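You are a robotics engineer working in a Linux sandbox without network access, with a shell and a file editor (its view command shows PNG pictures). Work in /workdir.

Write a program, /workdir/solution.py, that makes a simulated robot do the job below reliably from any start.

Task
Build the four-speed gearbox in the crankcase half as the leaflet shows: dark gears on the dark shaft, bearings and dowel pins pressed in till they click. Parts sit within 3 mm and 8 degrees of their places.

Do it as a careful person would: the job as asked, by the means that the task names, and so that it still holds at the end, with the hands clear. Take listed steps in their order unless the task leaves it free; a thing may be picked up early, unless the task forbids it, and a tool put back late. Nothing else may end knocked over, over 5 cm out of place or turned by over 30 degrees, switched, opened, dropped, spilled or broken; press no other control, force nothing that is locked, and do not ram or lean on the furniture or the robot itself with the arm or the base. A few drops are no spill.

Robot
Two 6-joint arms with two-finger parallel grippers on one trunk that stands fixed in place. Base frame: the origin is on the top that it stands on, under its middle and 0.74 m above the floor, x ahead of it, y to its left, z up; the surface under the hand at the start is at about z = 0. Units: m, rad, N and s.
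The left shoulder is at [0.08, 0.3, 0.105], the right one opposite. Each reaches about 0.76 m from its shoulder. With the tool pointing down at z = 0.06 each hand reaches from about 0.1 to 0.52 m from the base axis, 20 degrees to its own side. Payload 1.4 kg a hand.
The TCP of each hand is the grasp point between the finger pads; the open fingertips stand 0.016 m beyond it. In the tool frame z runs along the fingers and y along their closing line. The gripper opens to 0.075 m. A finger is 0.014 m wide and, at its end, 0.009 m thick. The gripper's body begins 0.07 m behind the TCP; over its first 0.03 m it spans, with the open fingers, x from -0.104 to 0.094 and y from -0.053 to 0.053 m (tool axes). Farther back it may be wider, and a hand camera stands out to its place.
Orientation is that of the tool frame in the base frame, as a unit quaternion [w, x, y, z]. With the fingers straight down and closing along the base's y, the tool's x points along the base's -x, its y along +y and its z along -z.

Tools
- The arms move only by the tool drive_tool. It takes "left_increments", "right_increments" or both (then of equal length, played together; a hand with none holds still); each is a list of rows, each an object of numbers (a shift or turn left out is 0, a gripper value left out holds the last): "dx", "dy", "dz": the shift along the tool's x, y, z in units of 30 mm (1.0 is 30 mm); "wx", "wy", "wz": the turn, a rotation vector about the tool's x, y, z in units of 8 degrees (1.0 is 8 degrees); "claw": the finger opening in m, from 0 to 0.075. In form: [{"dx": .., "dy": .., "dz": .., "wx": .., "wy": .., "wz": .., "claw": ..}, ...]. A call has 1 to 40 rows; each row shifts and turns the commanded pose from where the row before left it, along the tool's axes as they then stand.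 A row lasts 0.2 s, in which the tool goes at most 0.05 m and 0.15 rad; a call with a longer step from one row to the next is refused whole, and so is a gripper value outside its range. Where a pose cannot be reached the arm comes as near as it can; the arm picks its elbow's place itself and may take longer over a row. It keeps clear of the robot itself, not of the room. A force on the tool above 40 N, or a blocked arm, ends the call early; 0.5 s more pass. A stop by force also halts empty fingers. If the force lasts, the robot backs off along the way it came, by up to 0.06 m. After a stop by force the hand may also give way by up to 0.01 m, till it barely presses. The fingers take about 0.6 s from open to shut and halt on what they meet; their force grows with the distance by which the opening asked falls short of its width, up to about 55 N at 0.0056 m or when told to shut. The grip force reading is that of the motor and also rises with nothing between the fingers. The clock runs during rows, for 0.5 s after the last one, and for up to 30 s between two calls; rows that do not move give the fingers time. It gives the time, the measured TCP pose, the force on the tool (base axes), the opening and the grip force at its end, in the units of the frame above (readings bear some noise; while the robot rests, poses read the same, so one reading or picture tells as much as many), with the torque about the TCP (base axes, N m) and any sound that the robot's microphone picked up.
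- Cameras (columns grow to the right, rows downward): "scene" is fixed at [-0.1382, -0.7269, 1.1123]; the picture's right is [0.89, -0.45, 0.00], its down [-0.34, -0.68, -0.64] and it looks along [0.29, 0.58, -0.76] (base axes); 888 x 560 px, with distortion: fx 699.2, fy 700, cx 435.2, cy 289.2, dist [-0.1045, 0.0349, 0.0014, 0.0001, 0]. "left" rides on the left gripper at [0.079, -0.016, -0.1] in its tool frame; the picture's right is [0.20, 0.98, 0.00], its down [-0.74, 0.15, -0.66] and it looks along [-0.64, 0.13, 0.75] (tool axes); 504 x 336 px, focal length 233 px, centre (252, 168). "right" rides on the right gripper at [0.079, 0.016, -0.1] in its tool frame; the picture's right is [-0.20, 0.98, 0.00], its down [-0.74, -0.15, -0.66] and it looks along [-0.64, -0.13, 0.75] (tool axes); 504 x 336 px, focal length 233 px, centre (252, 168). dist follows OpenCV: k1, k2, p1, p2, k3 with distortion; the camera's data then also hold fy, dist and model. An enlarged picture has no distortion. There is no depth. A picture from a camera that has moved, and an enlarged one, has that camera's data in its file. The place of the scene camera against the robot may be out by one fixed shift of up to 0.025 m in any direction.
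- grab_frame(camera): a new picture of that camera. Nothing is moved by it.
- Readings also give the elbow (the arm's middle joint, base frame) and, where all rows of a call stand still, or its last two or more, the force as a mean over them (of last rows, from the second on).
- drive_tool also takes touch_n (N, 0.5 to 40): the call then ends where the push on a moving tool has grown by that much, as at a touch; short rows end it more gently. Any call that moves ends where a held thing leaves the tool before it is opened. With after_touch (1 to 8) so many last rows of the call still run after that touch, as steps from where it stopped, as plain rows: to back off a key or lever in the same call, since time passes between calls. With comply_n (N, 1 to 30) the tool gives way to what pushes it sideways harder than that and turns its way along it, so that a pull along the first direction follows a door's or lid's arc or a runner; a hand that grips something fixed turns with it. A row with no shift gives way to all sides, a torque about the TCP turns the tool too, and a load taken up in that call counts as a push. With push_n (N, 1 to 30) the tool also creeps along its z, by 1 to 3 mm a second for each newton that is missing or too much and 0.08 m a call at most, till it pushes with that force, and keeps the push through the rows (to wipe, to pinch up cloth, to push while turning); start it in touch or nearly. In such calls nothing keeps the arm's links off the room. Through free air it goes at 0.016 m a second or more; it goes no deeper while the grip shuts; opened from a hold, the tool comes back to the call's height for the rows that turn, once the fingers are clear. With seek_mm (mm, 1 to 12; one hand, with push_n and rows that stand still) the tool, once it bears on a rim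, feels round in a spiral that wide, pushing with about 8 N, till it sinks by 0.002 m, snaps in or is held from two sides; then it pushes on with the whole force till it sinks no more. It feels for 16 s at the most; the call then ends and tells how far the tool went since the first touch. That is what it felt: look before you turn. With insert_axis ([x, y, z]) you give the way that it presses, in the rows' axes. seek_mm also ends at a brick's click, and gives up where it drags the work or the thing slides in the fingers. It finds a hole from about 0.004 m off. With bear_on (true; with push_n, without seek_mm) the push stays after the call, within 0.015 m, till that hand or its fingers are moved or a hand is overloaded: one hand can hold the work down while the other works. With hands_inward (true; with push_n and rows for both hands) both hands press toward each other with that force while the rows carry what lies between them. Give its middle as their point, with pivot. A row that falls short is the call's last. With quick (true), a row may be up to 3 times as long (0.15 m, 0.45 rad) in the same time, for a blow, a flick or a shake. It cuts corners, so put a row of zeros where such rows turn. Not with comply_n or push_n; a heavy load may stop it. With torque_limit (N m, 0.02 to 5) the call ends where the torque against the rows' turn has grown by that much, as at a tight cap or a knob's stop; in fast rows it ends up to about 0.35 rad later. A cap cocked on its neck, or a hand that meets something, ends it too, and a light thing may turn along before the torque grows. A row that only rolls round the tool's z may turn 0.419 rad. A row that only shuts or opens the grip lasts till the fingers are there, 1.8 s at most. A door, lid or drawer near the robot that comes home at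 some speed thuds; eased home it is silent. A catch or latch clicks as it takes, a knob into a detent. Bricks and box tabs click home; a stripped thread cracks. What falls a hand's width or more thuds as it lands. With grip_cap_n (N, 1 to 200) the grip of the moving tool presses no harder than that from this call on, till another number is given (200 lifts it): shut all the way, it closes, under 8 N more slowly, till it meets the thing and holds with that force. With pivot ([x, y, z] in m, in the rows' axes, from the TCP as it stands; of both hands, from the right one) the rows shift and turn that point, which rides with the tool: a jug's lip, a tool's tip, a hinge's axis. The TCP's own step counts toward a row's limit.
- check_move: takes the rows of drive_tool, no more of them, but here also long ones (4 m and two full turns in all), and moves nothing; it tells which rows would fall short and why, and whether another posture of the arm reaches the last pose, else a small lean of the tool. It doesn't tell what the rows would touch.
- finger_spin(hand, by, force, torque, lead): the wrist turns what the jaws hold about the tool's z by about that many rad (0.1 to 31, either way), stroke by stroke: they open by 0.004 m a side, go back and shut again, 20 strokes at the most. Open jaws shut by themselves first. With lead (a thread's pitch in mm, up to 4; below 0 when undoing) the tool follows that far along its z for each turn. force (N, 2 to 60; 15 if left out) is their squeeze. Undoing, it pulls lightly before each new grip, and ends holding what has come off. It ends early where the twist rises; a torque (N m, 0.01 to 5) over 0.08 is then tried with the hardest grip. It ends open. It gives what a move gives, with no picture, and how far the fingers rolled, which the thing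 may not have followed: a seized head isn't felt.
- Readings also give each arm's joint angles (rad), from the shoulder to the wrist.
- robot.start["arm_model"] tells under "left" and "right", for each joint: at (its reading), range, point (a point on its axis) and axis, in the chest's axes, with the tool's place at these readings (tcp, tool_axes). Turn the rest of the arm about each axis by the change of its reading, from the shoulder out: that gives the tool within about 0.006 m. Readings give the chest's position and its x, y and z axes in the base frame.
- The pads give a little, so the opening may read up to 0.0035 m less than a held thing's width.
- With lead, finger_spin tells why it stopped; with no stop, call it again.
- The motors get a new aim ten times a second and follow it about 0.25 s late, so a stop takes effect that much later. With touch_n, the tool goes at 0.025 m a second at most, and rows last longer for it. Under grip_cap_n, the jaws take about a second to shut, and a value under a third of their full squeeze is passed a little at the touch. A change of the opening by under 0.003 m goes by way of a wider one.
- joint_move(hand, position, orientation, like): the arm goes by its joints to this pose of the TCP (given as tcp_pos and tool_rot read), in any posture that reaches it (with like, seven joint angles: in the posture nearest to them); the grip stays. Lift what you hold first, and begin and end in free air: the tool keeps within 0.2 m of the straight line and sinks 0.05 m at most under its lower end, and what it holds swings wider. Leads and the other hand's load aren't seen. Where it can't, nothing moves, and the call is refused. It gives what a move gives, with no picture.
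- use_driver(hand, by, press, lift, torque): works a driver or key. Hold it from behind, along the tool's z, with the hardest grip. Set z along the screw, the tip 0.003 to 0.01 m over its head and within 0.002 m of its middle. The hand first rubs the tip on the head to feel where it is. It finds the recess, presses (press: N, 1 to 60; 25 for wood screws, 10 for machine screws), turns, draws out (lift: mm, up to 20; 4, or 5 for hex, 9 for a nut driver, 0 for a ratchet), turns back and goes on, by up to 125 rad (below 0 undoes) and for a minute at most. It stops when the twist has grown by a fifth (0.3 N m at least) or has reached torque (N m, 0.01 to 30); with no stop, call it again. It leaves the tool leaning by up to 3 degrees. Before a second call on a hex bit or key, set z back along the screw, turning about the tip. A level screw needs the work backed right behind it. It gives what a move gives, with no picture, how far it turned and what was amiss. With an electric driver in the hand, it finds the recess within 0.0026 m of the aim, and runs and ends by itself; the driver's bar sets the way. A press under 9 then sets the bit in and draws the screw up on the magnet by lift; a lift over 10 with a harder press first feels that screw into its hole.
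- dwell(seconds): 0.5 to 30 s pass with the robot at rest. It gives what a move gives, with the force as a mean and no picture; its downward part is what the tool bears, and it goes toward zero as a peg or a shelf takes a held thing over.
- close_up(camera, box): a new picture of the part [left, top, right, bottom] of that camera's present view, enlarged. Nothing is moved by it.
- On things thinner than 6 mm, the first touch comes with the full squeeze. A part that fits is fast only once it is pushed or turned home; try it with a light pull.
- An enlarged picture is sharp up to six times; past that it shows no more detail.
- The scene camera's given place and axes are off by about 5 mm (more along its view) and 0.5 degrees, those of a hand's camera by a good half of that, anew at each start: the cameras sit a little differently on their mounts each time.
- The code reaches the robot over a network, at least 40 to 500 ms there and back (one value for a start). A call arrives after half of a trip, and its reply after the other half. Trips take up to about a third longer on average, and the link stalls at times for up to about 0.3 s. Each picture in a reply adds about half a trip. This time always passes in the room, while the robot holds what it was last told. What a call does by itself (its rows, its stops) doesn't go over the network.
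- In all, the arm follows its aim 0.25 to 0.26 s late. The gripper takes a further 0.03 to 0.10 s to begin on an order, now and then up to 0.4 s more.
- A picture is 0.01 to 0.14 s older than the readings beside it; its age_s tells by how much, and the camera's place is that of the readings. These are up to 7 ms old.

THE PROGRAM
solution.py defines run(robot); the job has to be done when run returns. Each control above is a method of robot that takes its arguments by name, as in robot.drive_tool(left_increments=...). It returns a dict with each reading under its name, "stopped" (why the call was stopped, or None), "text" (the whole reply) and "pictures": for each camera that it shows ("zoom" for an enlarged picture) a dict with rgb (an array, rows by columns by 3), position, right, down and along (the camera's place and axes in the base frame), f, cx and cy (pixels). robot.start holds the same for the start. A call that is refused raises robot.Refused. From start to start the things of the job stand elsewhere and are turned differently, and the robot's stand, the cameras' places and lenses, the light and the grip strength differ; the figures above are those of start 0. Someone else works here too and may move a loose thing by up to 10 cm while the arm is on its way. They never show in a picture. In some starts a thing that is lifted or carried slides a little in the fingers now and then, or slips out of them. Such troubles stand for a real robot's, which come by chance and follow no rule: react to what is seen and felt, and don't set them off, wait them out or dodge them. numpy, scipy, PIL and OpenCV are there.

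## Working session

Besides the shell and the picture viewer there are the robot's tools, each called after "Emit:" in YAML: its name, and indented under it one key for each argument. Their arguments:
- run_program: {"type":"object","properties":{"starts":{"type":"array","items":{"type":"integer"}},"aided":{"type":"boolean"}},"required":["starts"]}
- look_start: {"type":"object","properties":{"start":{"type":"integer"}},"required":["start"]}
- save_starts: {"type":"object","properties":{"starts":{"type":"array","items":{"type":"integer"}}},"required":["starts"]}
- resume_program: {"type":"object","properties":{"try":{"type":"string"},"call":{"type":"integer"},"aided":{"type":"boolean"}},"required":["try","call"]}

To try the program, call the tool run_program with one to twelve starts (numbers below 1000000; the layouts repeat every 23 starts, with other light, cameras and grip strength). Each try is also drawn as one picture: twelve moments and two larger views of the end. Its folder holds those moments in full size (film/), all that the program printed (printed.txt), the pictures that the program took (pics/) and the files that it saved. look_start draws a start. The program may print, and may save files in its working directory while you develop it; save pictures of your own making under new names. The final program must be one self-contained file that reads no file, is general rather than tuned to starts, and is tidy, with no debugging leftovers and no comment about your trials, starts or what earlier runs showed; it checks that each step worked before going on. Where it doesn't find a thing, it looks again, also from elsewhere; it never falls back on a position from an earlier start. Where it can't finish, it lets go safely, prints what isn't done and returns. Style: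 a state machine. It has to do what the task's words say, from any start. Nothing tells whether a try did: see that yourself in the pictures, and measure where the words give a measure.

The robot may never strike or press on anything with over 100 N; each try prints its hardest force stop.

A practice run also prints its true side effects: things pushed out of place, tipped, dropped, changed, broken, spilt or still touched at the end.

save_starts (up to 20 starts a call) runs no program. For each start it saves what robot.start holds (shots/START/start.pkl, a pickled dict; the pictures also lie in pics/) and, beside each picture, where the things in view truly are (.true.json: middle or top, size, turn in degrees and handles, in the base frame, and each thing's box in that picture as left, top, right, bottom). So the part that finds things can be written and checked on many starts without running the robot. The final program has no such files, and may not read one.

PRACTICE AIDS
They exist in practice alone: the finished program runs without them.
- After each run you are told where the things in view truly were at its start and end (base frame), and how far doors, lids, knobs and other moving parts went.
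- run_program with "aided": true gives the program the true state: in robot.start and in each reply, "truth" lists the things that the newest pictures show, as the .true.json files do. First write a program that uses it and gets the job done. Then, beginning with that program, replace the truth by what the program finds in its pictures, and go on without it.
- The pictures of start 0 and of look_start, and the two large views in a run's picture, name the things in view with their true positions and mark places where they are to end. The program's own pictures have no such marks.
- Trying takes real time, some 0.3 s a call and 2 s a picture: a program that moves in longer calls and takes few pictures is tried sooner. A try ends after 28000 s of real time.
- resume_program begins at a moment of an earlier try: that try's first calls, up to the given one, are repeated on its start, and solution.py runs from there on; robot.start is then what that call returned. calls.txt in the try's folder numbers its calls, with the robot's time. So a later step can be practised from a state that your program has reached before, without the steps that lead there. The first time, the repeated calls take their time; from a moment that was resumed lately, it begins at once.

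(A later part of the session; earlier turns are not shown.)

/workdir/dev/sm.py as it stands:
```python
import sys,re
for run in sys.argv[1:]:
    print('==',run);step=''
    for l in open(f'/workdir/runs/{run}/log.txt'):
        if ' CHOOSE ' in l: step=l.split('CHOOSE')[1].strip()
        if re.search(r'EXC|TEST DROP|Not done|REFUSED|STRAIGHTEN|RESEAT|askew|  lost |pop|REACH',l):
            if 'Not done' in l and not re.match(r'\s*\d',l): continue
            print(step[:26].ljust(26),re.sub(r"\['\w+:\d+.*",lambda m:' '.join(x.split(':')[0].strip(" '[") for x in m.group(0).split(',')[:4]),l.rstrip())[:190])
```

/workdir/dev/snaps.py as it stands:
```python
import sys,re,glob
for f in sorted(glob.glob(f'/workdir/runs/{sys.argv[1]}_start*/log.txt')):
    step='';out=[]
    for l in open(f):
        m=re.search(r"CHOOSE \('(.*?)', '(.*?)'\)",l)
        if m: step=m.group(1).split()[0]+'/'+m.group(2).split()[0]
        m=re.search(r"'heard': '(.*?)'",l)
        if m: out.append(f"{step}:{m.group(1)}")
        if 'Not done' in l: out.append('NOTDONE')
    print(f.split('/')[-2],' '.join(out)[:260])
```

Emit:
run_program:
  starts: [52,56,47,46,71,73,74,77,78,80,81,105]

```text
start 52: the program ran to its end; ended at 1263 s after 635 calls; force stops 0; side effects: none; picture: runs/024_start52/film.png
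truly, at the start (base frame, m): dark main shaft middle [0.44, -0.457, 0.054], turned -87.0 degrees; bright counter shaft middle [0.443, -0.512, 0.054], turned -87.0 degrees; shift drum middle [0.218, -0.504, 0.041], turned -122.0 degrees; kick starter shaft middle [0.498, -0.393, 0.055], turned -1.0 degrees; white-ringed bright gear middle [0.27, 0.008, 0.008], turned -116.0 degrees; red-ringed bright gear middle [0.178, -0.188, 0.008], turned 48.0 degrees; red-ringed dark gear middle [0.488, 0.045, 0.008], turned 6.0 degrees; yellow-ringed bright gear middle [0.412, -0.107, 0.008], turned -120.0 degrees; yellow-ringed dark gear middle [0.253, -0.192, 0.008], turned -33.0 degrees; blue-ringed bright gear middle [0.47, -0.02, 0.008], turned -164.0 degrees; blue-ringed dark gear middle [0.215, -0.085, 0.008], turned 112.0 degrees; spacer ring middle [0.208, -0.67, 0.005], turned -19.0 degrees; bronze bush middle [0.172, -0.566, 0.007], turned -86.0 degrees; spacer ring middle [0.274, -0.727, 0.005], turned 121.0 degrees; bronze bush middle [0.302, -0.629, 0.007], turned 113.0 degrees; shaft bearing middle [0.252, -0.396, 0.005], turned 76.0 degrees
truly, at the end (base frame, m): dark main shaft middle [0.36, -0.258, 0.074], turned -87.0 degrees; bright counter shaft middle [0.36, -0.298, 0.074], turned -123.0 degrees; shift drum middle [0.408, -0.27, 0.067], turned -61.0 degrees; kick starter shaft middle [0.36, -0.345, 0.081], turned 35.0 degrees; white-ringed bright gear middle [0.36, -0.298, 0.043], turned 136.0 degrees; red-ringed bright gear middle [0.36, -0.298, 0.058], turned 133.0 degrees; red-ringed dark gear middle [0.36, -0.258, 0.058], turned -8.0 degrees; yellow-ringed bright gear middle [0.36, -0.298, 0.073], turned 133.0 degrees; yellow-ringed dark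 gear middle [0.36, -0.257, 0.073], turned 52.0 degrees; blue-ringed bright gear middle [0.36, -0.298, 0.088], turned 101.0 degrees; blue-ringed dark gear middle [0.36, -0.257, 0.088], turned 125.0 degrees; spacer ring middle [0.36, -0.257, 0.1], turned 102.0 degrees; bronze bush middle [0.36, -0.298, 0.112], turned 84.0 degrees; spacer ring middle [0.36, -0.298, 0.1], turned -106.0 degrees; bronze bush middle [0.36, -0.257, 0.112], turned -113.0 degrees; shaft bearing middle [0.36, -0.258, 0.031], turned 4.0 degrees
left 0 t 1262.6 real 3191

start 56: the program ran to its end; ended at 2748 s after 1047 calls; force stops 0; side effects: none; picture: runs/024_start56/film.png
truly, at the start (base frame, m): dark main shaft middle [0.465, -0.47, 0.054], turned -90.0 degrees; bright counter shaft middle [0.465, -0.525, 0.054], turned -90.0 degrees; shift drum middle [0.291, -0.457, 0.041], turned -150.0 degrees; kick starter shaft middle [0.494, -0.388, 0.055], turned -145.0 degrees; white-ringed bright gear middle [0.353, -0.04, 0.008], turned -95.0 degrees; red-ringed bright gear middle [0.586, 0.092, 0.008], turned -93.0 degrees; red-ringed dark gear middle [0.413, -0.141, 0.008], turned -75.0 degrees; yellow-ringed bright gear middle [0.189, -0.145, 0.008], turned 38.0 degrees; yellow-ringed dark gear middle [0.179, -0.073, 0.008], turned -6.0 degrees; blue-ringed bright gear middle [0.511, 0.005, 0.008], turned 65.0 degrees; blue-ringed dark gear middle [0.48, 0.077, 0.008], turned -7.0 degrees; spacer ring middle [0.17, -0.429, 0.005], turned 60.0 degrees; bronze bush middle [0.279, -0.547, 0.007], turned -163.0 degrees; spacer ring middle [0.25, -0.4, 0.005], turned -176.0 degrees; bronze bush middle [0.614, -0.594, 0.007], turned 106.0 degrees; shaft bearing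 middle [0.243, -0.349, 0.005], turned 51.0 degrees
truly, at the end (base frame, m): dark main shaft middle [0.36, -0.258, 0.074], turned -90.0 degrees; bright counter shaft middle [0.36, -0.298, 0.074], turned -115.0 degrees; shift drum middle [0.408, -0.27, 0.067], turned -102.0 degrees; kick starter shaft middle [0.36, -0.345, 0.081], turned -108.0 degrees; white-ringed bright gear middle [0.36, -0.298, 0.043], turned 167.0 degrees; red-ringed bright gear middle [0.36, -0.298, 0.058], turned -81.0 degrees; red-ringed dark gear middle [0.36, -0.258, 0.058], turned -51.0 degrees; yellow-ringed bright gear middle [0.36, -0.298, 0.073], turned -99.0 degrees; yellow-ringed dark gear middle [0.36, -0.257, 0.073], turned 14.0 degrees; blue-ringed bright gear middle [0.36, -0.298, 0.088], turned 114.0 degrees; blue-ringed dark gear middle [0.36, -0.257, 0.088], turned 27.0 degrees; spacer ring middle [0.36, -0.258, 0.1], turned -131.0 degrees; bronze bush middle [0.36, -0.257, 0.112], turned -44.0 degrees; spacer ring middle [0.36, -0.298, 0.1], turned -58.0 degrees; bronze bush middle [0.36, -0.299, 0.112], turned -134.0 degrees; shaft bearing middle [0.36, -0.258, 0.031], turned 64.0 degrees
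left 1 t 2747.5 real 5939

start 47: the program ran to its end; ended at 1422 s after 737 calls; force stops 0; side effects: none; picture: runs/024_start47/film.png
truly, at the start (base frame, m): dark main shaft middle [0.485, -0.074, 0.054], turned -112.0 degrees; bright counter shaft middle [0.465, -0.126, 0.054], turned -112.0 degrees; shift drum middle [0.226, 0.084, 0.041], turned -86.0 degrees; kick starter shaft middle [0.138, -0.091, 0.055], turned -135.0 degrees; white-ringed bright gear middle [0.395, 0.299, 0.008], turned -147.0 degrees; red-ringed bright gear middle [0.498, 0.478, 0.008], turned 92.0 degrees; red-ringed dark gear middle [0.251, 0.311, 0.008], turned 134.0 degrees; yellow-ringed bright gear middle [0.181, 0.154, 0.008], turned -161.0 degrees; yellow-ringed dark gear middle [0.264, -0.1, 0.008], turned 136.0 degrees; blue-ringed bright gear middle [0.5, 0.199, 0.008], turned 113.0 degrees; blue-ringed dark gear middle [0.3, 0.437, 0.008], turned -5.0 degrees; spacer ring middle [0.327, -0.067, 0.005], turned -90.0 degrees; bronze bush middle [0.224, -0.182, 0.007], turned -63.0 degrees; spacer ring middle [0.298, -0.263, 0.005], turned 143.0 degrees; bronze bush middle [0.152, -0.012, 0.007], turned -109.0 degrees; shaft bearing middle [0.148, -0.187, 0.005], turned 75.0 degrees
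truly, at the end (base frame, m): dark main shaft middle [0.36, 0.142, 0.074], turned -88.0 degrees; bright counter shaft middle [0.36, 0.102, 0.074], turned -68.0 degrees; shift drum middle [0.408, 0.13, 0.067], turned -26.0 degrees; kick starter shaft middle [0.36, 0.055, 0.081], turned -159.0 degrees; white-ringed bright gear middle [0.36, 0.102, 0.043], turned 165.0 degrees; red-ringed bright gear middle [0.36, 0.102, 0.058], turned -5.0 degrees; red-ringed dark gear middle [0.36, 0.142, 0.058], turned 26.0 degrees; yellow-ringed bright gear middle [0.36, 0.102, 0.073], turned -101.0 degrees; yellow-ringed dark gear middle [0.36, 0.142, 0.073], turned 112.0 degrees; blue-ringed bright gear middle [0.36, 0.102, 0.088], turned 29.0 degrees; blue-ringed dark gear middle [0.36, 0.142, 0.088], turned -123.0 degrees; spacer ring middle [0.36, 0.142, 0.1], turned -114.0 degrees; bronze bush middle [0.36, 0.101, 0.112], turned -63.0 degrees; spacer ring middle [0.36, 0.102, 0.1], turned -135.0 degrees; bronze bush middle [0.36, 0.142, 0.112], turned -156.0 degrees; shaft bearing middle [0.36, 0.142, 0.031], turned 31.0 degrees
left 0 t 1422.0 real 3612

start 46: the program ran to its end; ended at 2044 s after 693 calls; force stops 0; side effects: none; picture: runs/024_start46/film.png
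truly, at the start (base frame, m): dark main shaft middle [0.454, -0.117, 0.054], turned -103.0 degrees; bright counter shaft middle [0.442, -0.17, 0.054], turned -103.0 degrees; shift drum middle [0.491, 0.189, 0.041], turned 25.0 degrees; kick starter shaft middle [0.128, -0.043, 0.055], turned -97.0 degrees; white-ringed bright gear middle [0.428, 0.307, 0.008], turned 132.0 degrees; red-ringed bright gear middle [0.2, 0.047, 0.008], turned -175.0 degrees; red-ringed dark gear middle [0.488, 0.405, 0.008], turned -76.0 degrees; yellow-ringed bright gear middle [0.221, 0.172, 0.008], turned -97.0 degrees; yellow-ringed dark gear middle [0.314, 0.418, 0.008], turned 12.0 degrees; blue-ringed bright gear middle [0.218, 0.43, 0.008], turned -145.0 degrees; blue-ringed dark gear middle [0.232, 0.308, 0.008], turned -35.0 degrees; bronze bush middle [0.127, -0.142, 0.007], turned 177.0 degrees; spacer ring middle [0.175, -0.056, 0.005], turned 90.0 degrees; bronze bush middle [0.198, -0.154, 0.007], turned -169.0 degrees; shaft bearing middle [0.252, -0.108, 0.005], turned -18.0 degrees; dowel pin middle [0.504, 0.027, 0.011], turned 135.0 degrees
truly, at the end (base frame, m): dark main shaft middle [0.36, 0.142, 0.074], turned -104.0 degrees; bright counter shaft middle [0.36, 0.101, 0.074], turned -55.0 degrees; shift drum middle [0.408, 0.13, 0.067], turned 37.0 degrees; kick starter shaft middle [0.36, 0.055, 0.081], turned 23.0 degrees; white-ringed bright gear middle [0.36, 0.102, 0.043], turned 83.0 degrees; red-ringed bright gear middle [0.36, 0.101, 0.058], turned 172.0 degrees; red-ringed dark gear middle [0.36, 0.142, 0.058], turned -172.0 degrees; yellow-ringed bright gear middle [0.359, 0.101, 0.073], turned -170.0 degrees; yellow-ringed dark gear middle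 [0.36, 0.142, 0.073], turned -96.0 degrees; blue-ringed bright gear middle [0.359, 0.101, 0.088], turned 66.0 degrees; blue-ringed dark gear middle [0.36, 0.142, 0.088], turned -156.0 degrees; spacer ring middle [0.359, 0.101, 0.1], turned 43.0 degrees; bronze bush middle [0.359, 0.101, 0.112], turned -148.0 degrees; spacer ring middle [0.36, 0.142, 0.1], turned 78.0 degrees; bronze bush middle [0.36, 0.142, 0.112], turned -173.0 degrees; dowel pin middle [0.33, 0.192, 0.052], turned 159.0 degrees
left 0 t 2043.4 real 5066

start 71: the program ran to its end; ended at 2188 s after 905 calls; force stops 0; side effects: none; picture: runs/024_start71/film.png
truly, at the start (base frame, m): dark main shaft middle [0.444, -0.455, 0.054], turned -88.0 degrees; bright counter shaft middle [0.446, -0.51, 0.054], turned -88.0 degrees; shift drum middle [0.219, -0.521, 0.041], turned 49.0 degrees; kick starter shaft middle [0.385, -0.704, 0.055], turned 8.0 degrees; white-ringed bright gear middle [0.167, -0.051, 0.008], turned -150.0 degrees; red-ringed bright gear middle [0.298, 0.084, 0.008], turned 122.0 degrees; red-ringed dark gear middle [0.389, -0.103, 0.008], turned 167.0 degrees; yellow-ringed bright gear middle [0.458, -0.095, 0.008], turned -120.0 degrees; yellow-ringed dark gear middle [0.326, -0.073, 0.008], turned -33.0 degrees; blue-ringed bright gear middle [0.222, -0.275, 0.008], turned 25.0 degrees; blue-ringed dark gear middle [0.213, -0.151, 0.008], turned 86.0 degrees; spacer ring middle [0.266, -0.34, 0.005], turned 173.0 degrees; bronze bush middle [0.234, -0.425, 0.007], turned -176.0 degrees; spacer ring middle [0.535, -0.679, 0.005], turned -105.0 degrees; bronze bush middle [0.126, -0.424, 0.007], turned 70.0 degrees; shaft bearing middle [0.246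, -0.211, 0.005], turned 117.0 degrees
truly, at the end (base frame, m): dark main shaft middle [0.36, -0.258, 0.074], turned -89.0 degrees; bright counter shaft middle [0.361, -0.299, 0.074], turned -126.0 degrees; shift drum middle [0.408, -0.27, 0.067], turned 108.0 degrees; kick starter shaft middle [0.36, -0.345, 0.081], turned 68.0 degrees; white-ringed bright gear middle [0.36, -0.299, 0.043], turned 101.0 degrees; red-ringed bright gear middle [0.36, -0.299, 0.058], turned 122.0 degrees; red-ringed dark gear middle [0.36, -0.257, 0.058], turned -158.0 degrees; yellow-ringed bright gear middle [0.361, -0.299, 0.073], turned -73.0 degrees; yellow-ringed dark gear middle [0.36, -0.258, 0.073], turned -10.0 degrees; blue-ringed bright gear middle [0.361, -0.299, 0.088], turned 2.0 degrees; blue-ringed dark gear middle [0.36, -0.258, 0.088], turned 121.0 degrees; spacer ring middle [0.36, -0.258, 0.1], turned -116.0 degrees; bronze bush middle [0.36, -0.258, 0.112], turned -104.0 degrees; spacer ring middle [0.362, -0.3, 0.1], turned -132.0 degrees; bronze bush middle [0.361, -0.3, 0.112], turned 11.0 degrees; shaft bearing middle [0.36, -0.258, 0.031], turned -61.0 degrees
left 0 t 2188.2 real 4686

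start 73: the program ran to its end; ended at 1360 s after 673 calls; force stops 0; side effects: none; picture: runs/024_start73/film.png
truly, at the start (base frame, m): dark main shaft middle [0.476, -0.053, 0.054], turned -89.0 degrees; bright counter shaft middle [0.477, -0.108, 0.054], turned -89.0 degrees; shift drum middle [0.119, -0.101, 0.041], turned -146.0 degrees; white-ringed bright gear middle [0.409, 0.305, 0.008], turned -2.0 degrees; red-ringed bright gear middle [0.217, 0.245, 0.008], turned -157.0 degrees; red-ringed dark gear middle [0.329, 0.335, 0.008], turned 62.0 degrees; yellow-ringed bright gear middle [0.236, 0.368, 0.008], turned 105.0 degrees; yellow-ringed dark gear middle [0.292, -0.043, 0.008], turned 16.0 degrees; blue-ringed bright gear middle [0.411, 0.454, 0.008], turned -55.0 degrees; blue-ringed dark gear middle [0.409, 0.382, 0.008], turned 68.0 degrees; spacer ring middle [0.203, 0.022, 0.005], turned -148.0 degrees; bronze bush middle [0.376, -0.137, 0.007], turned 28.0 degrees; spacer ring middle [0.21, -0.195, 0.005], turned 159.0 degrees; bronze bush middle [0.663, -0.238, 0.007], turned -107.0 degrees; shaft bearing middle [0.224, 0.153, 0.005], turned 92.0 degrees; dowel pin middle [0.348, 0.254, 0.011], turned 100.0 degrees
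truly, at the end (base frame, m): dark main shaft middle [0.36, 0.142, 0.074], turned -90.0 degrees; bright counter shaft middle [0.36, 0.102, 0.074], turned -53.0 degrees; shift drum middle [0.408, 0.13, 0.067], turned -79.0 degrees; kick starter shaft middle [0.36, 0.055, 0.081], turned -63.0 degrees; white-ringed bright gear middle [0.36, 0.102, 0.043], turned -2.0 degrees; red-ringed bright gear middle [0.36, 0.102, 0.058], turned 107.0 degrees; red-ringed dark gear middle [0.36, 0.142, 0.058], turned -34.0 degrees; yellow-ringed bright gear middle [0.36, 0.102, 0.073], turned -28.0 degrees; yellow-ringed dark gear middle [0.36, 0.142, 0.073], turned 15.0 degrees; blue-ringed bright gear middle [0.36, 0.102, 0.088], turned -175.0 degrees; blue-ringed dark gear middle [0.36, 0.142, 0.088], turned -76.0 degrees; spacer ring middle [0.36, 0.142, 0.1], turned -172.0 degrees; bronze bush middle [0.36, 0.142, 0.112], turned -8.0 degrees; spacer ring middle [0.36, 0.102, 0.1], turned 171.0 degrees; bronze bush middle [0.36, 0.102, 0.112], turned -45.0 degrees; shaft bearing middle [0.36, 0.142, 0.031], turned 92.0 degrees
left 0 t 1360.0 real 3423

start 74: the program ran to its end; ended at 1653 s after 800 calls; force stops 0; side effects: none; picture: runs/024_start74/film.png
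truly, at the start (base frame, m): dark main shaft middle [0.462, -0.058, 0.054], turned -90.0 degrees; bright counter shaft middle [0.462, -0.113, 0.054], turned -90.0 degrees; shift drum middle [0.553, -0.156, 0.041], turned -18.0 degrees; kick starter shaft middle [0.253, -0.145, 0.055], turned -15.0 degrees; white-ringed bright gear middle [0.125, 0.083, 0.008], turned 61.0 degrees; red-ringed bright gear middle [0.357, 0.317, 0.008], turned 164.0 degrees; red-ringed dark gear middle [0.425, 0.276, 0.008], turned -65.0 degrees; yellow-ringed bright gear middle [0.464, 0.359, 0.008], turned -138.0 degrees; yellow-ringed dark gear middle [0.286, 0.433, 0.008], turned -50.0 degrees; blue-ringed bright gear middle [0.224, 0.12, 0.008], turned 33.0 degrees; spacer ring middle [0.498, -0.294, 0.005], turned 58.0 degrees; bronze bush middle [0.256, -0.004, 0.007], turned -62.0 degrees; spacer ring middle [0.313, -0.052, 0.005], turned 97.0 degrees; bronze bush middle [0.2, -0.181, 0.007], turned 77.0 degrees; dowel pin middle [0.35, -0.177, 0.011], turned 165.0 degrees; shaft bearing middle [0.508, 0.2, 0.005], turned 108.0 degrees
truly, at the end (base frame, m): dark main shaft middle [0.36, 0.142, 0.074], turned -78.0 degrees; bright counter shaft middle [0.36, 0.102, 0.074], turned -42.0 degrees; shift drum middle [0.408, 0.13, 0.067], turned 78.0 degrees; kick starter shaft middle [0.36, 0.055, 0.081], turned 9.0 degrees; white-ringed bright gear middle [0.36, 0.102, 0.043], turned 133.0 degrees; red-ringed bright gear middle [0.36, 0.102, 0.058], turned 80.0 degrees; red-ringed dark gear middle [0.36, 0.142, 0.058], turned -149.0 degrees; yellow-ringed bright gear middle [0.36, 0.102, 0.073], turned 114.0 degrees; yellow-ringed dark gear middle [0.36, 0.142, 0.073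], turned -170.0 degrees; blue-ringed bright gear middle [0.36, 0.102, 0.088], turned 33.0 degrees; blue-ringed dark gear middle [0.36, 0.142, 0.088], turned -132.0 degrees; spacer ring middle [0.36, 0.102, 0.1], turned 129.0 degrees; bronze bush middle [0.359, 0.142, 0.112], turned -26.0 degrees; spacer ring middle [0.36, 0.142, 0.1], turned 84.0 degrees; bronze bush middle [0.36, 0.102, 0.112], turned 78.0 degrees; dowel pin middle [0.33, 0.192, 0.052], turned -122.0 degrees
left 0 t 1653.0 real 4210

start 77: the program ran to its end; ended at 1891 s after 739 calls; force stops 0; side effects: none; picture: runs/024_start77/film.png
truly, at the start (base frame, m): dark main shaft middle [0.469, -0.449, 0.054], turned -92.0 degrees; bright counter shaft middle [0.467, -0.504, 0.054], turned -92.0 degrees; shift drum middle [0.323, -0.708, 0.041], turned 63.0 degrees; kick starter shaft middle [0.165, -0.553, 0.055], turned -16.0 degrees; white-ringed bright gear middle [0.448, -0.057, 0.008], turned 139.0 degrees; red-ringed bright gear middle [0.277, -0.072, 0.008], turned 170.0 degrees; red-ringed dark gear middle [0.488, -0.142, 0.008], turned 145.0 degrees; yellow-ringed bright gear middle [0.269, -0.172, 0.008], turned -23.0 degrees; yellow-ringed dark gear middle [0.498, -0.274, 0.008], turned 107.0 degrees; blue-ringed bright gear middle [0.368, 0.108, 0.008], turned -57.0 degrees; blue-ringed dark gear middle [0.125, -0.122, 0.008], turned 121.0 degrees; spacer ring middle [0.488, -0.383, 0.005], turned -9.0 degrees; bronze bush middle [0.246, -0.48, 0.007], turned 108.0 degrees; spacer ring middle [0.314, -0.529, 0.005], turned -65.0 degrees; bronze bush middle [0.272, -0.583, 0.007], turned 98.0 degrees; shaft bearing middle [0.241, -0.672, 0.005],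 turned 31.0 degrees
truly, at the end (base frame, m): dark main shaft middle [0.36, -0.258, 0.074], turned -92.0 degrees; bright counter shaft middle [0.36, -0.298, 0.074], turned -115.0 degrees; shift drum middle [0.408, -0.27, 0.067], turned 99.0 degrees; kick starter shaft middle [0.36, -0.345, 0.081], turned 80.0 degrees; white-ringed bright gear middle [0.36, -0.298, 0.043], turned 30.0 degrees; red-ringed bright gear middle [0.36, -0.298, 0.058], turned -155.0 degrees; red-ringed dark gear middle [0.359, -0.258, 0.058], turned -155.0 degrees; yellow-ringed bright gear middle [0.359, -0.299, 0.073], turned 133.0 degrees; yellow-ringed dark gear middle [0.36, -0.258, 0.073], turned -169.0 degrees; blue-ringed bright gear middle [0.359, -0.298, 0.088], turned 171.0 degrees; blue-ringed dark gear middle [0.36, -0.258, 0.088], turned -179.0 degrees; spacer ring middle [0.359, -0.299, 0.1], turned 52.0 degrees; bronze bush middle [0.36, -0.257, 0.112], turned -144.0 degrees; spacer ring middle [0.36, -0.258, 0.1], turned 55.0 degrees; bronze bush middle [0.359, -0.298, 0.112], turned -117.0 degrees; dowel pin middle [0.33, -0.208, 0.052], turned -171.0 degrees
left 1 t 1891.0 real 4984

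start 78: the program ran to its end; ended at 1240 s after 649 calls; force stops 0; side effects: none; picture: runs/024_start78/film.png
truly, at the start (base frame, m): dark main shaft middle [0.441, -0.055, 0.054], turned -89.0 degrees; bright counter shaft middle [0.442, -0.11, 0.054], turned -89.0 degrees; shift drum middle [0.186, -0.139, 0.041], turned 171.0 degrees; kick starter shaft middle [0.537, -0.2, 0.055], turned -41.0 degrees; white-ringed bright gear middle [0.306, 0.292, 0.008], turned 63.0 degrees; red-ringed bright gear middle [0.501, 0.145, 0.008], turned 89.0 degrees; red-ringed dark gear middle [0.147, 0.339, 0.008], turned 73.0 degrees; yellow-ringed bright gear middle [0.104, 0.153, 0.008], turned -10.0 degrees; yellow-ringed dark gear middle [0.242, 0.062, 0.008], turned -59.0 degrees; blue-ringed bright gear middle [0.407, 0.431, 0.008], turned 70.0 degrees; blue-ringed dark gear middle [0.274, 0.408, 0.008], turned 112.0 degrees; spacer ring middle [0.476, 0.023, 0.005], turned -74.0 degrees; bronze bush middle [0.237, -0.09, 0.007], turned 84.0 degrees; spacer ring middle [0.345, -0.16, 0.005], turned -64.0 degrees; bronze bush middle [0.224, -0.297, 0.007], turned 84.0 degrees; shaft bearing middle [0.196, 0.243, 0.005], turned 113.0 degrees
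truly, at the end (base frame, m): dark main shaft middle [0.36, 0.142, 0.074], turned -77.0 degrees; bright counter shaft middle [0.359, 0.102, 0.074], turned -49.0 degrees; shift drum middle [0.408, 0.13, 0.067], turned -104.0 degrees; kick starter shaft middle [0.36, 0.055, 0.081], turned 7.0 degrees; white-ringed bright gear middle [0.36, 0.101, 0.043], turned 15.0 degrees; red-ringed bright gear middle [0.359, 0.101, 0.058], turned 5.0 degrees; red-ringed dark gear middle [0.36, 0.142, 0.058], turned 97.0 degrees; yellow-ringed bright gear middle [0.359, 0.102, 0.073], turned -46.0 degrees; yellow-ringed dark gear middle [0.36, 0.142, 0.073], turned -142.0 degrees; blue-ringed bright gear middle [0.359, 0.102, 0.088], turned -38.0 degrees; blue-ringed dark gear middle [0.36, 0.142, 0.088], turned 4.0 degrees; spacer ring middle [0.359, 0.101, 0.1], turned 171.0 degrees; bronze bush middle [0.36, 0.142, 0.112], turned 1.0 degrees; spacer ring middle [0.36, 0.142, 0.1], turned -111.0 degrees; bronze bush middle [0.359, 0.102, 0.112], turned -168.0 degrees; shaft bearing middle [0.36, 0.142, 0.031], turned 17.0 degrees
left 0 t 1240.0 real 3327

start 80: the program ran to its end; ended at 1081 s after 630 calls; force stops 0; side effects: none; picture: runs/024_start80/film.png
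truly, at the start (base frame, m): dark main shaft middle [0.468, -0.546, 0.054], turned -87.0 degrees; bright counter shaft middle [0.471, -0.601, 0.054], turned -87.0 degrees; shift drum middle [0.446, -0.79, 0.041], turned -90.0 degrees; kick starter shaft middle [0.289, -0.75, 0.055], turned -115.0 degrees; white-ringed bright gear middle [0.361, -0.011, 0.008], turned -104.0 degrees; red-ringed bright gear middle [0.502, -0.333, 0.008], turned 76.0 degrees; red-ringed dark gear middle [0.322, -0.194, 0.008], turned -136.0 degrees; yellow-ringed bright gear middle [0.489, -0.147, 0.008], turned -12.0 degrees; yellow-ringed dark gear middle [0.137, -0.177, 0.008], turned -63.0 degrees; blue-ringed bright gear middle [0.279, -0.118, 0.008], turned 69.0 degrees; blue-ringed dark gear middle [0.216, -0.272, 0.008], turned 99.0 degrees; spacer ring middle [0.165, -0.646, 0.005], turned 74.0 degrees; bronze bush middle [0.36, -0.645, 0.007], turned -31.0 degrees; spacer ring middle [0.283, -0.821, 0.005], turned -97.0 degrees; bronze bush middle [0.361, -0.57, 0.007], turned -39.0 degrees; shaft bearing middle [0.178, -0.397, 0.005], turned 153.0 degrees
truly, at the end (base frame, m): dark main shaft middle [0.36, -0.358, 0.074], turned -99.0 degrees; bright counter shaft middle [0.36, -0.398, 0.074], turned -111.0 degrees; shift drum middle [0.408, -0.37, 0.067], turned -31.0 degrees; kick starter shaft middle [0.36, -0.445, 0.081], turned -44.0 degrees; white-ringed bright gear middle [0.36, -0.398, 0.043], turned 160.0 degrees; red-ringed bright gear middle [0.36, -0.398, 0.058], turned -8.0 degrees; red-ringed dark gear middle [0.36, -0.358, 0.058], turned -76.0 degrees; yellow-ringed bright gear middle [0.36, -0.399, 0.073], turned -143.0 degrees; yellow-ringed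 dark gear middle [0.36, -0.357, 0.073], turned -3.0 degrees; blue-ringed bright gear middle [0.36, -0.399, 0.088], turned -50.0 degrees; blue-ringed dark gear middle [0.36, -0.358, 0.088], turned 39.0 degrees; spacer ring middle [0.36, -0.358, 0.1], turned -154.0 degrees; bronze bush middle [0.36, -0.358, 0.112], turned -31.0 degrees; spacer ring middle [0.359, -0.399, 0.1], turned -108.0 degrees; bronze bush middle [0.36, -0.399, 0.112], turned -111.0 degrees; dowel pin middle [0.41, -0.466, 0.052], turned 52.0 degrees
left 0 t 1080.7 real 2804

start 81: the program ran to its end; ended at 1774 s after 416 calls; force stops 0; side effects: none; picture: runs/024_start81/film.png
truly, at the start (base frame, m): dark main shaft middle [0.462, -0.058, 0.054], turned -90.0 degrees; bright counter shaft middle [0.462, -0.113, 0.054], turned -90.0 degrees; shift drum middle [0.434, -0.308, 0.016], turned 176.0 degrees; kick starter shaft middle [0.086, -0.008, 0.055], turned -114.0 degrees; white-ringed bright gear middle [0.295, 0.321, 0.008], turned 155.0 degrees; red-ringed bright gear middle [0.499, 0.364, 0.008], turned 155.0 degrees; red-ringed dark gear middle [0.398, 0.405, 0.008], turned 45.0 degrees; yellow-ringed bright gear middle [0.484, 0.525, 0.008], turned 131.0 degrees; yellow-ringed dark gear middle [0.2, 0.032, 0.008], turned 53.0 degrees; blue-ringed bright gear middle [0.43, 0.315, 0.008], turned 90.0 degrees; blue-ringed dark gear middle [0.15, 0.379, 0.008], turned -95.0 degrees; spacer ring middle [0.543, -0.178, 0.005], turned 95.0 degrees; bronze bush middle [0.518, -0.285, 0.007], turned -10.0 degrees; spacer ring middle [0.245, -0.043, 0.005], turned -102.0 degrees; bronze bush middle [0.592, -0.241, 0.007], turned 65.0 degrees; shaft bearing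 middle [0.332, -0.283, 0.005], turned -69.0 degrees
truly, at the end (base frame, m): dark main shaft middle [0.36, 0.142, 0.074], turned -89.0 degrees; bright counter shaft middle [0.36, 0.102, 0.074], turned -42.0 degrees; shift drum middle [0.434, -0.308, 0.016], turned 176.0 degrees; kick starter shaft middle [0.049, -0.064, 0.012], turned -16.0 degrees; white-ringed bright gear middle [0.36, 0.102, 0.043], turned 108.0 degrees; red-ringed bright gear middle [0.499, 0.364, 0.008], turned 155.0 degrees; red-ringed dark gear middle [0.398, 0.405, 0.008], turned 45.0 degrees; yellow-ringed bright gear middle [0.484, 0.525, 0.008], turned 131.0 degrees; yellow-ringed dark gear middle [0.2, 0.032, 0.008], turned 53.0 degrees; blue-ringed bright gear middle [0.43, 0.315, 0.008], turned 90.0 degrees; blue-ringed dark gear middle [0.15, 0.379, 0.008], turned -95.0 degrees; spacer ring middle [0.543, -0.178, 0.005], turned 95.0 degrees; bronze bush middle [0.518, -0.285, 0.007], turned -10.0 degrees; bronze bush middle [0.592, -0.241, 0.007], turned 65.0 degrees; shaft bearing middle [0.36, 0.142, 0.031], turned 9.0 degrees; dowel pin middle [0.218, 0.229, 0.011], turned 41.0 degrees
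left 14 t 1773.7 real 4820

start 105: the program ran to its end; ended at 1745 s after 717 calls; force stops 0; side effects: none; picture: runs/024_start105/film.png
truly, at the start (base frame, m): dark main shaft middle [0.44, -0.45, 0.054], turned -81.0 degrees; bright counter shaft middle [0.448, -0.504, 0.054], turned -81.0 degrees; shift drum middle [0.249, -0.547, 0.041], turned -168.0 degrees; kick starter shaft middle [0.328, -0.706, 0.055], turned -78.0 degrees; white-ringed bright gear middle [0.157, 0.052, 0.008], turned 64.0 degrees; red-ringed bright gear middle [0.296, -0.133, 0.008], turned -21.0 degrees; red-ringed dark gear middle [0.408, -0.109, 0.008], turned -108.0 degrees; yellow-ringed bright gear middle [0.319, 0.116, 0.008], turned -161.0 degrees; yellow-ringed dark gear middle [0.065, -0.1, 0.008], turned 167.0 degrees; blue-ringed bright gear middle [0.35, -0.023, 0.008], turned -71.0 degrees; blue-ringed dark gear middle [0.211, -0.223, 0.008], turned 77.0 degrees; spacer ring middle [0.525, -0.69, 0.005], turned 20.0 degrees; bronze bush middle [0.182, -0.543, 0.007], turned -169.0 degrees; spacer ring middle [0.339, -0.503, 0.005], turned -21.0 degrees; bronze bush middle [0.138, -0.353, 0.007], turned -108.0 degrees; shaft bearing middle [0.562, -0.487, 0.005], turned -98.0 degrees
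truly, at the end (base frame, m): dark main shaft middle [0.36, -0.258, 0.074], turned -116.0 degrees; bright counter shaft middle [0.36, -0.298, 0.074], turned -104.0 degrees; shift drum middle [0.408, -0.27, 0.067], turned -108.0 degrees; kick starter shaft middle [0.36, -0.345, 0.081], turned -6.0 degrees; white-ringed bright gear middle [0.36, -0.298, 0.043], turned -80.0 degrees; red-ringed bright gear middle [0.36, -0.299, 0.058], turned -11.0 degrees; red-ringed dark gear middle [0.36, -0.258, 0.058], turned -47.0 degrees; yellow-ringed bright gear middle [0.36, -0.299, 0.073], turned 57.0 degrees; yellow-ringed dark gear middle [0.36, -0.258, 0.073], turned -94.0 degrees; blue-ringed bright gear middle [0.36, -0.298, 0.088], turned 154.0 degrees; blue-ringed dark gear middle [0.36, -0.257, 0.088], turned 138.0 degrees; spacer ring middle [0.36, -0.298, 0.1], turned -16.0 degrees; bronze bush middle [0.36, -0.257, 0.112], turned -62.0 degrees; spacer ring middle [0.36, -0.257, 0.1], turned 40.0 degrees; bronze bush middle [0.36, -0.298, 0.112], turned 135.0 degrees; dowel pin middle [0.33, -0.208, 0.052], turned 53.0 degrees
left 0 t 1744.6 real 4617
```

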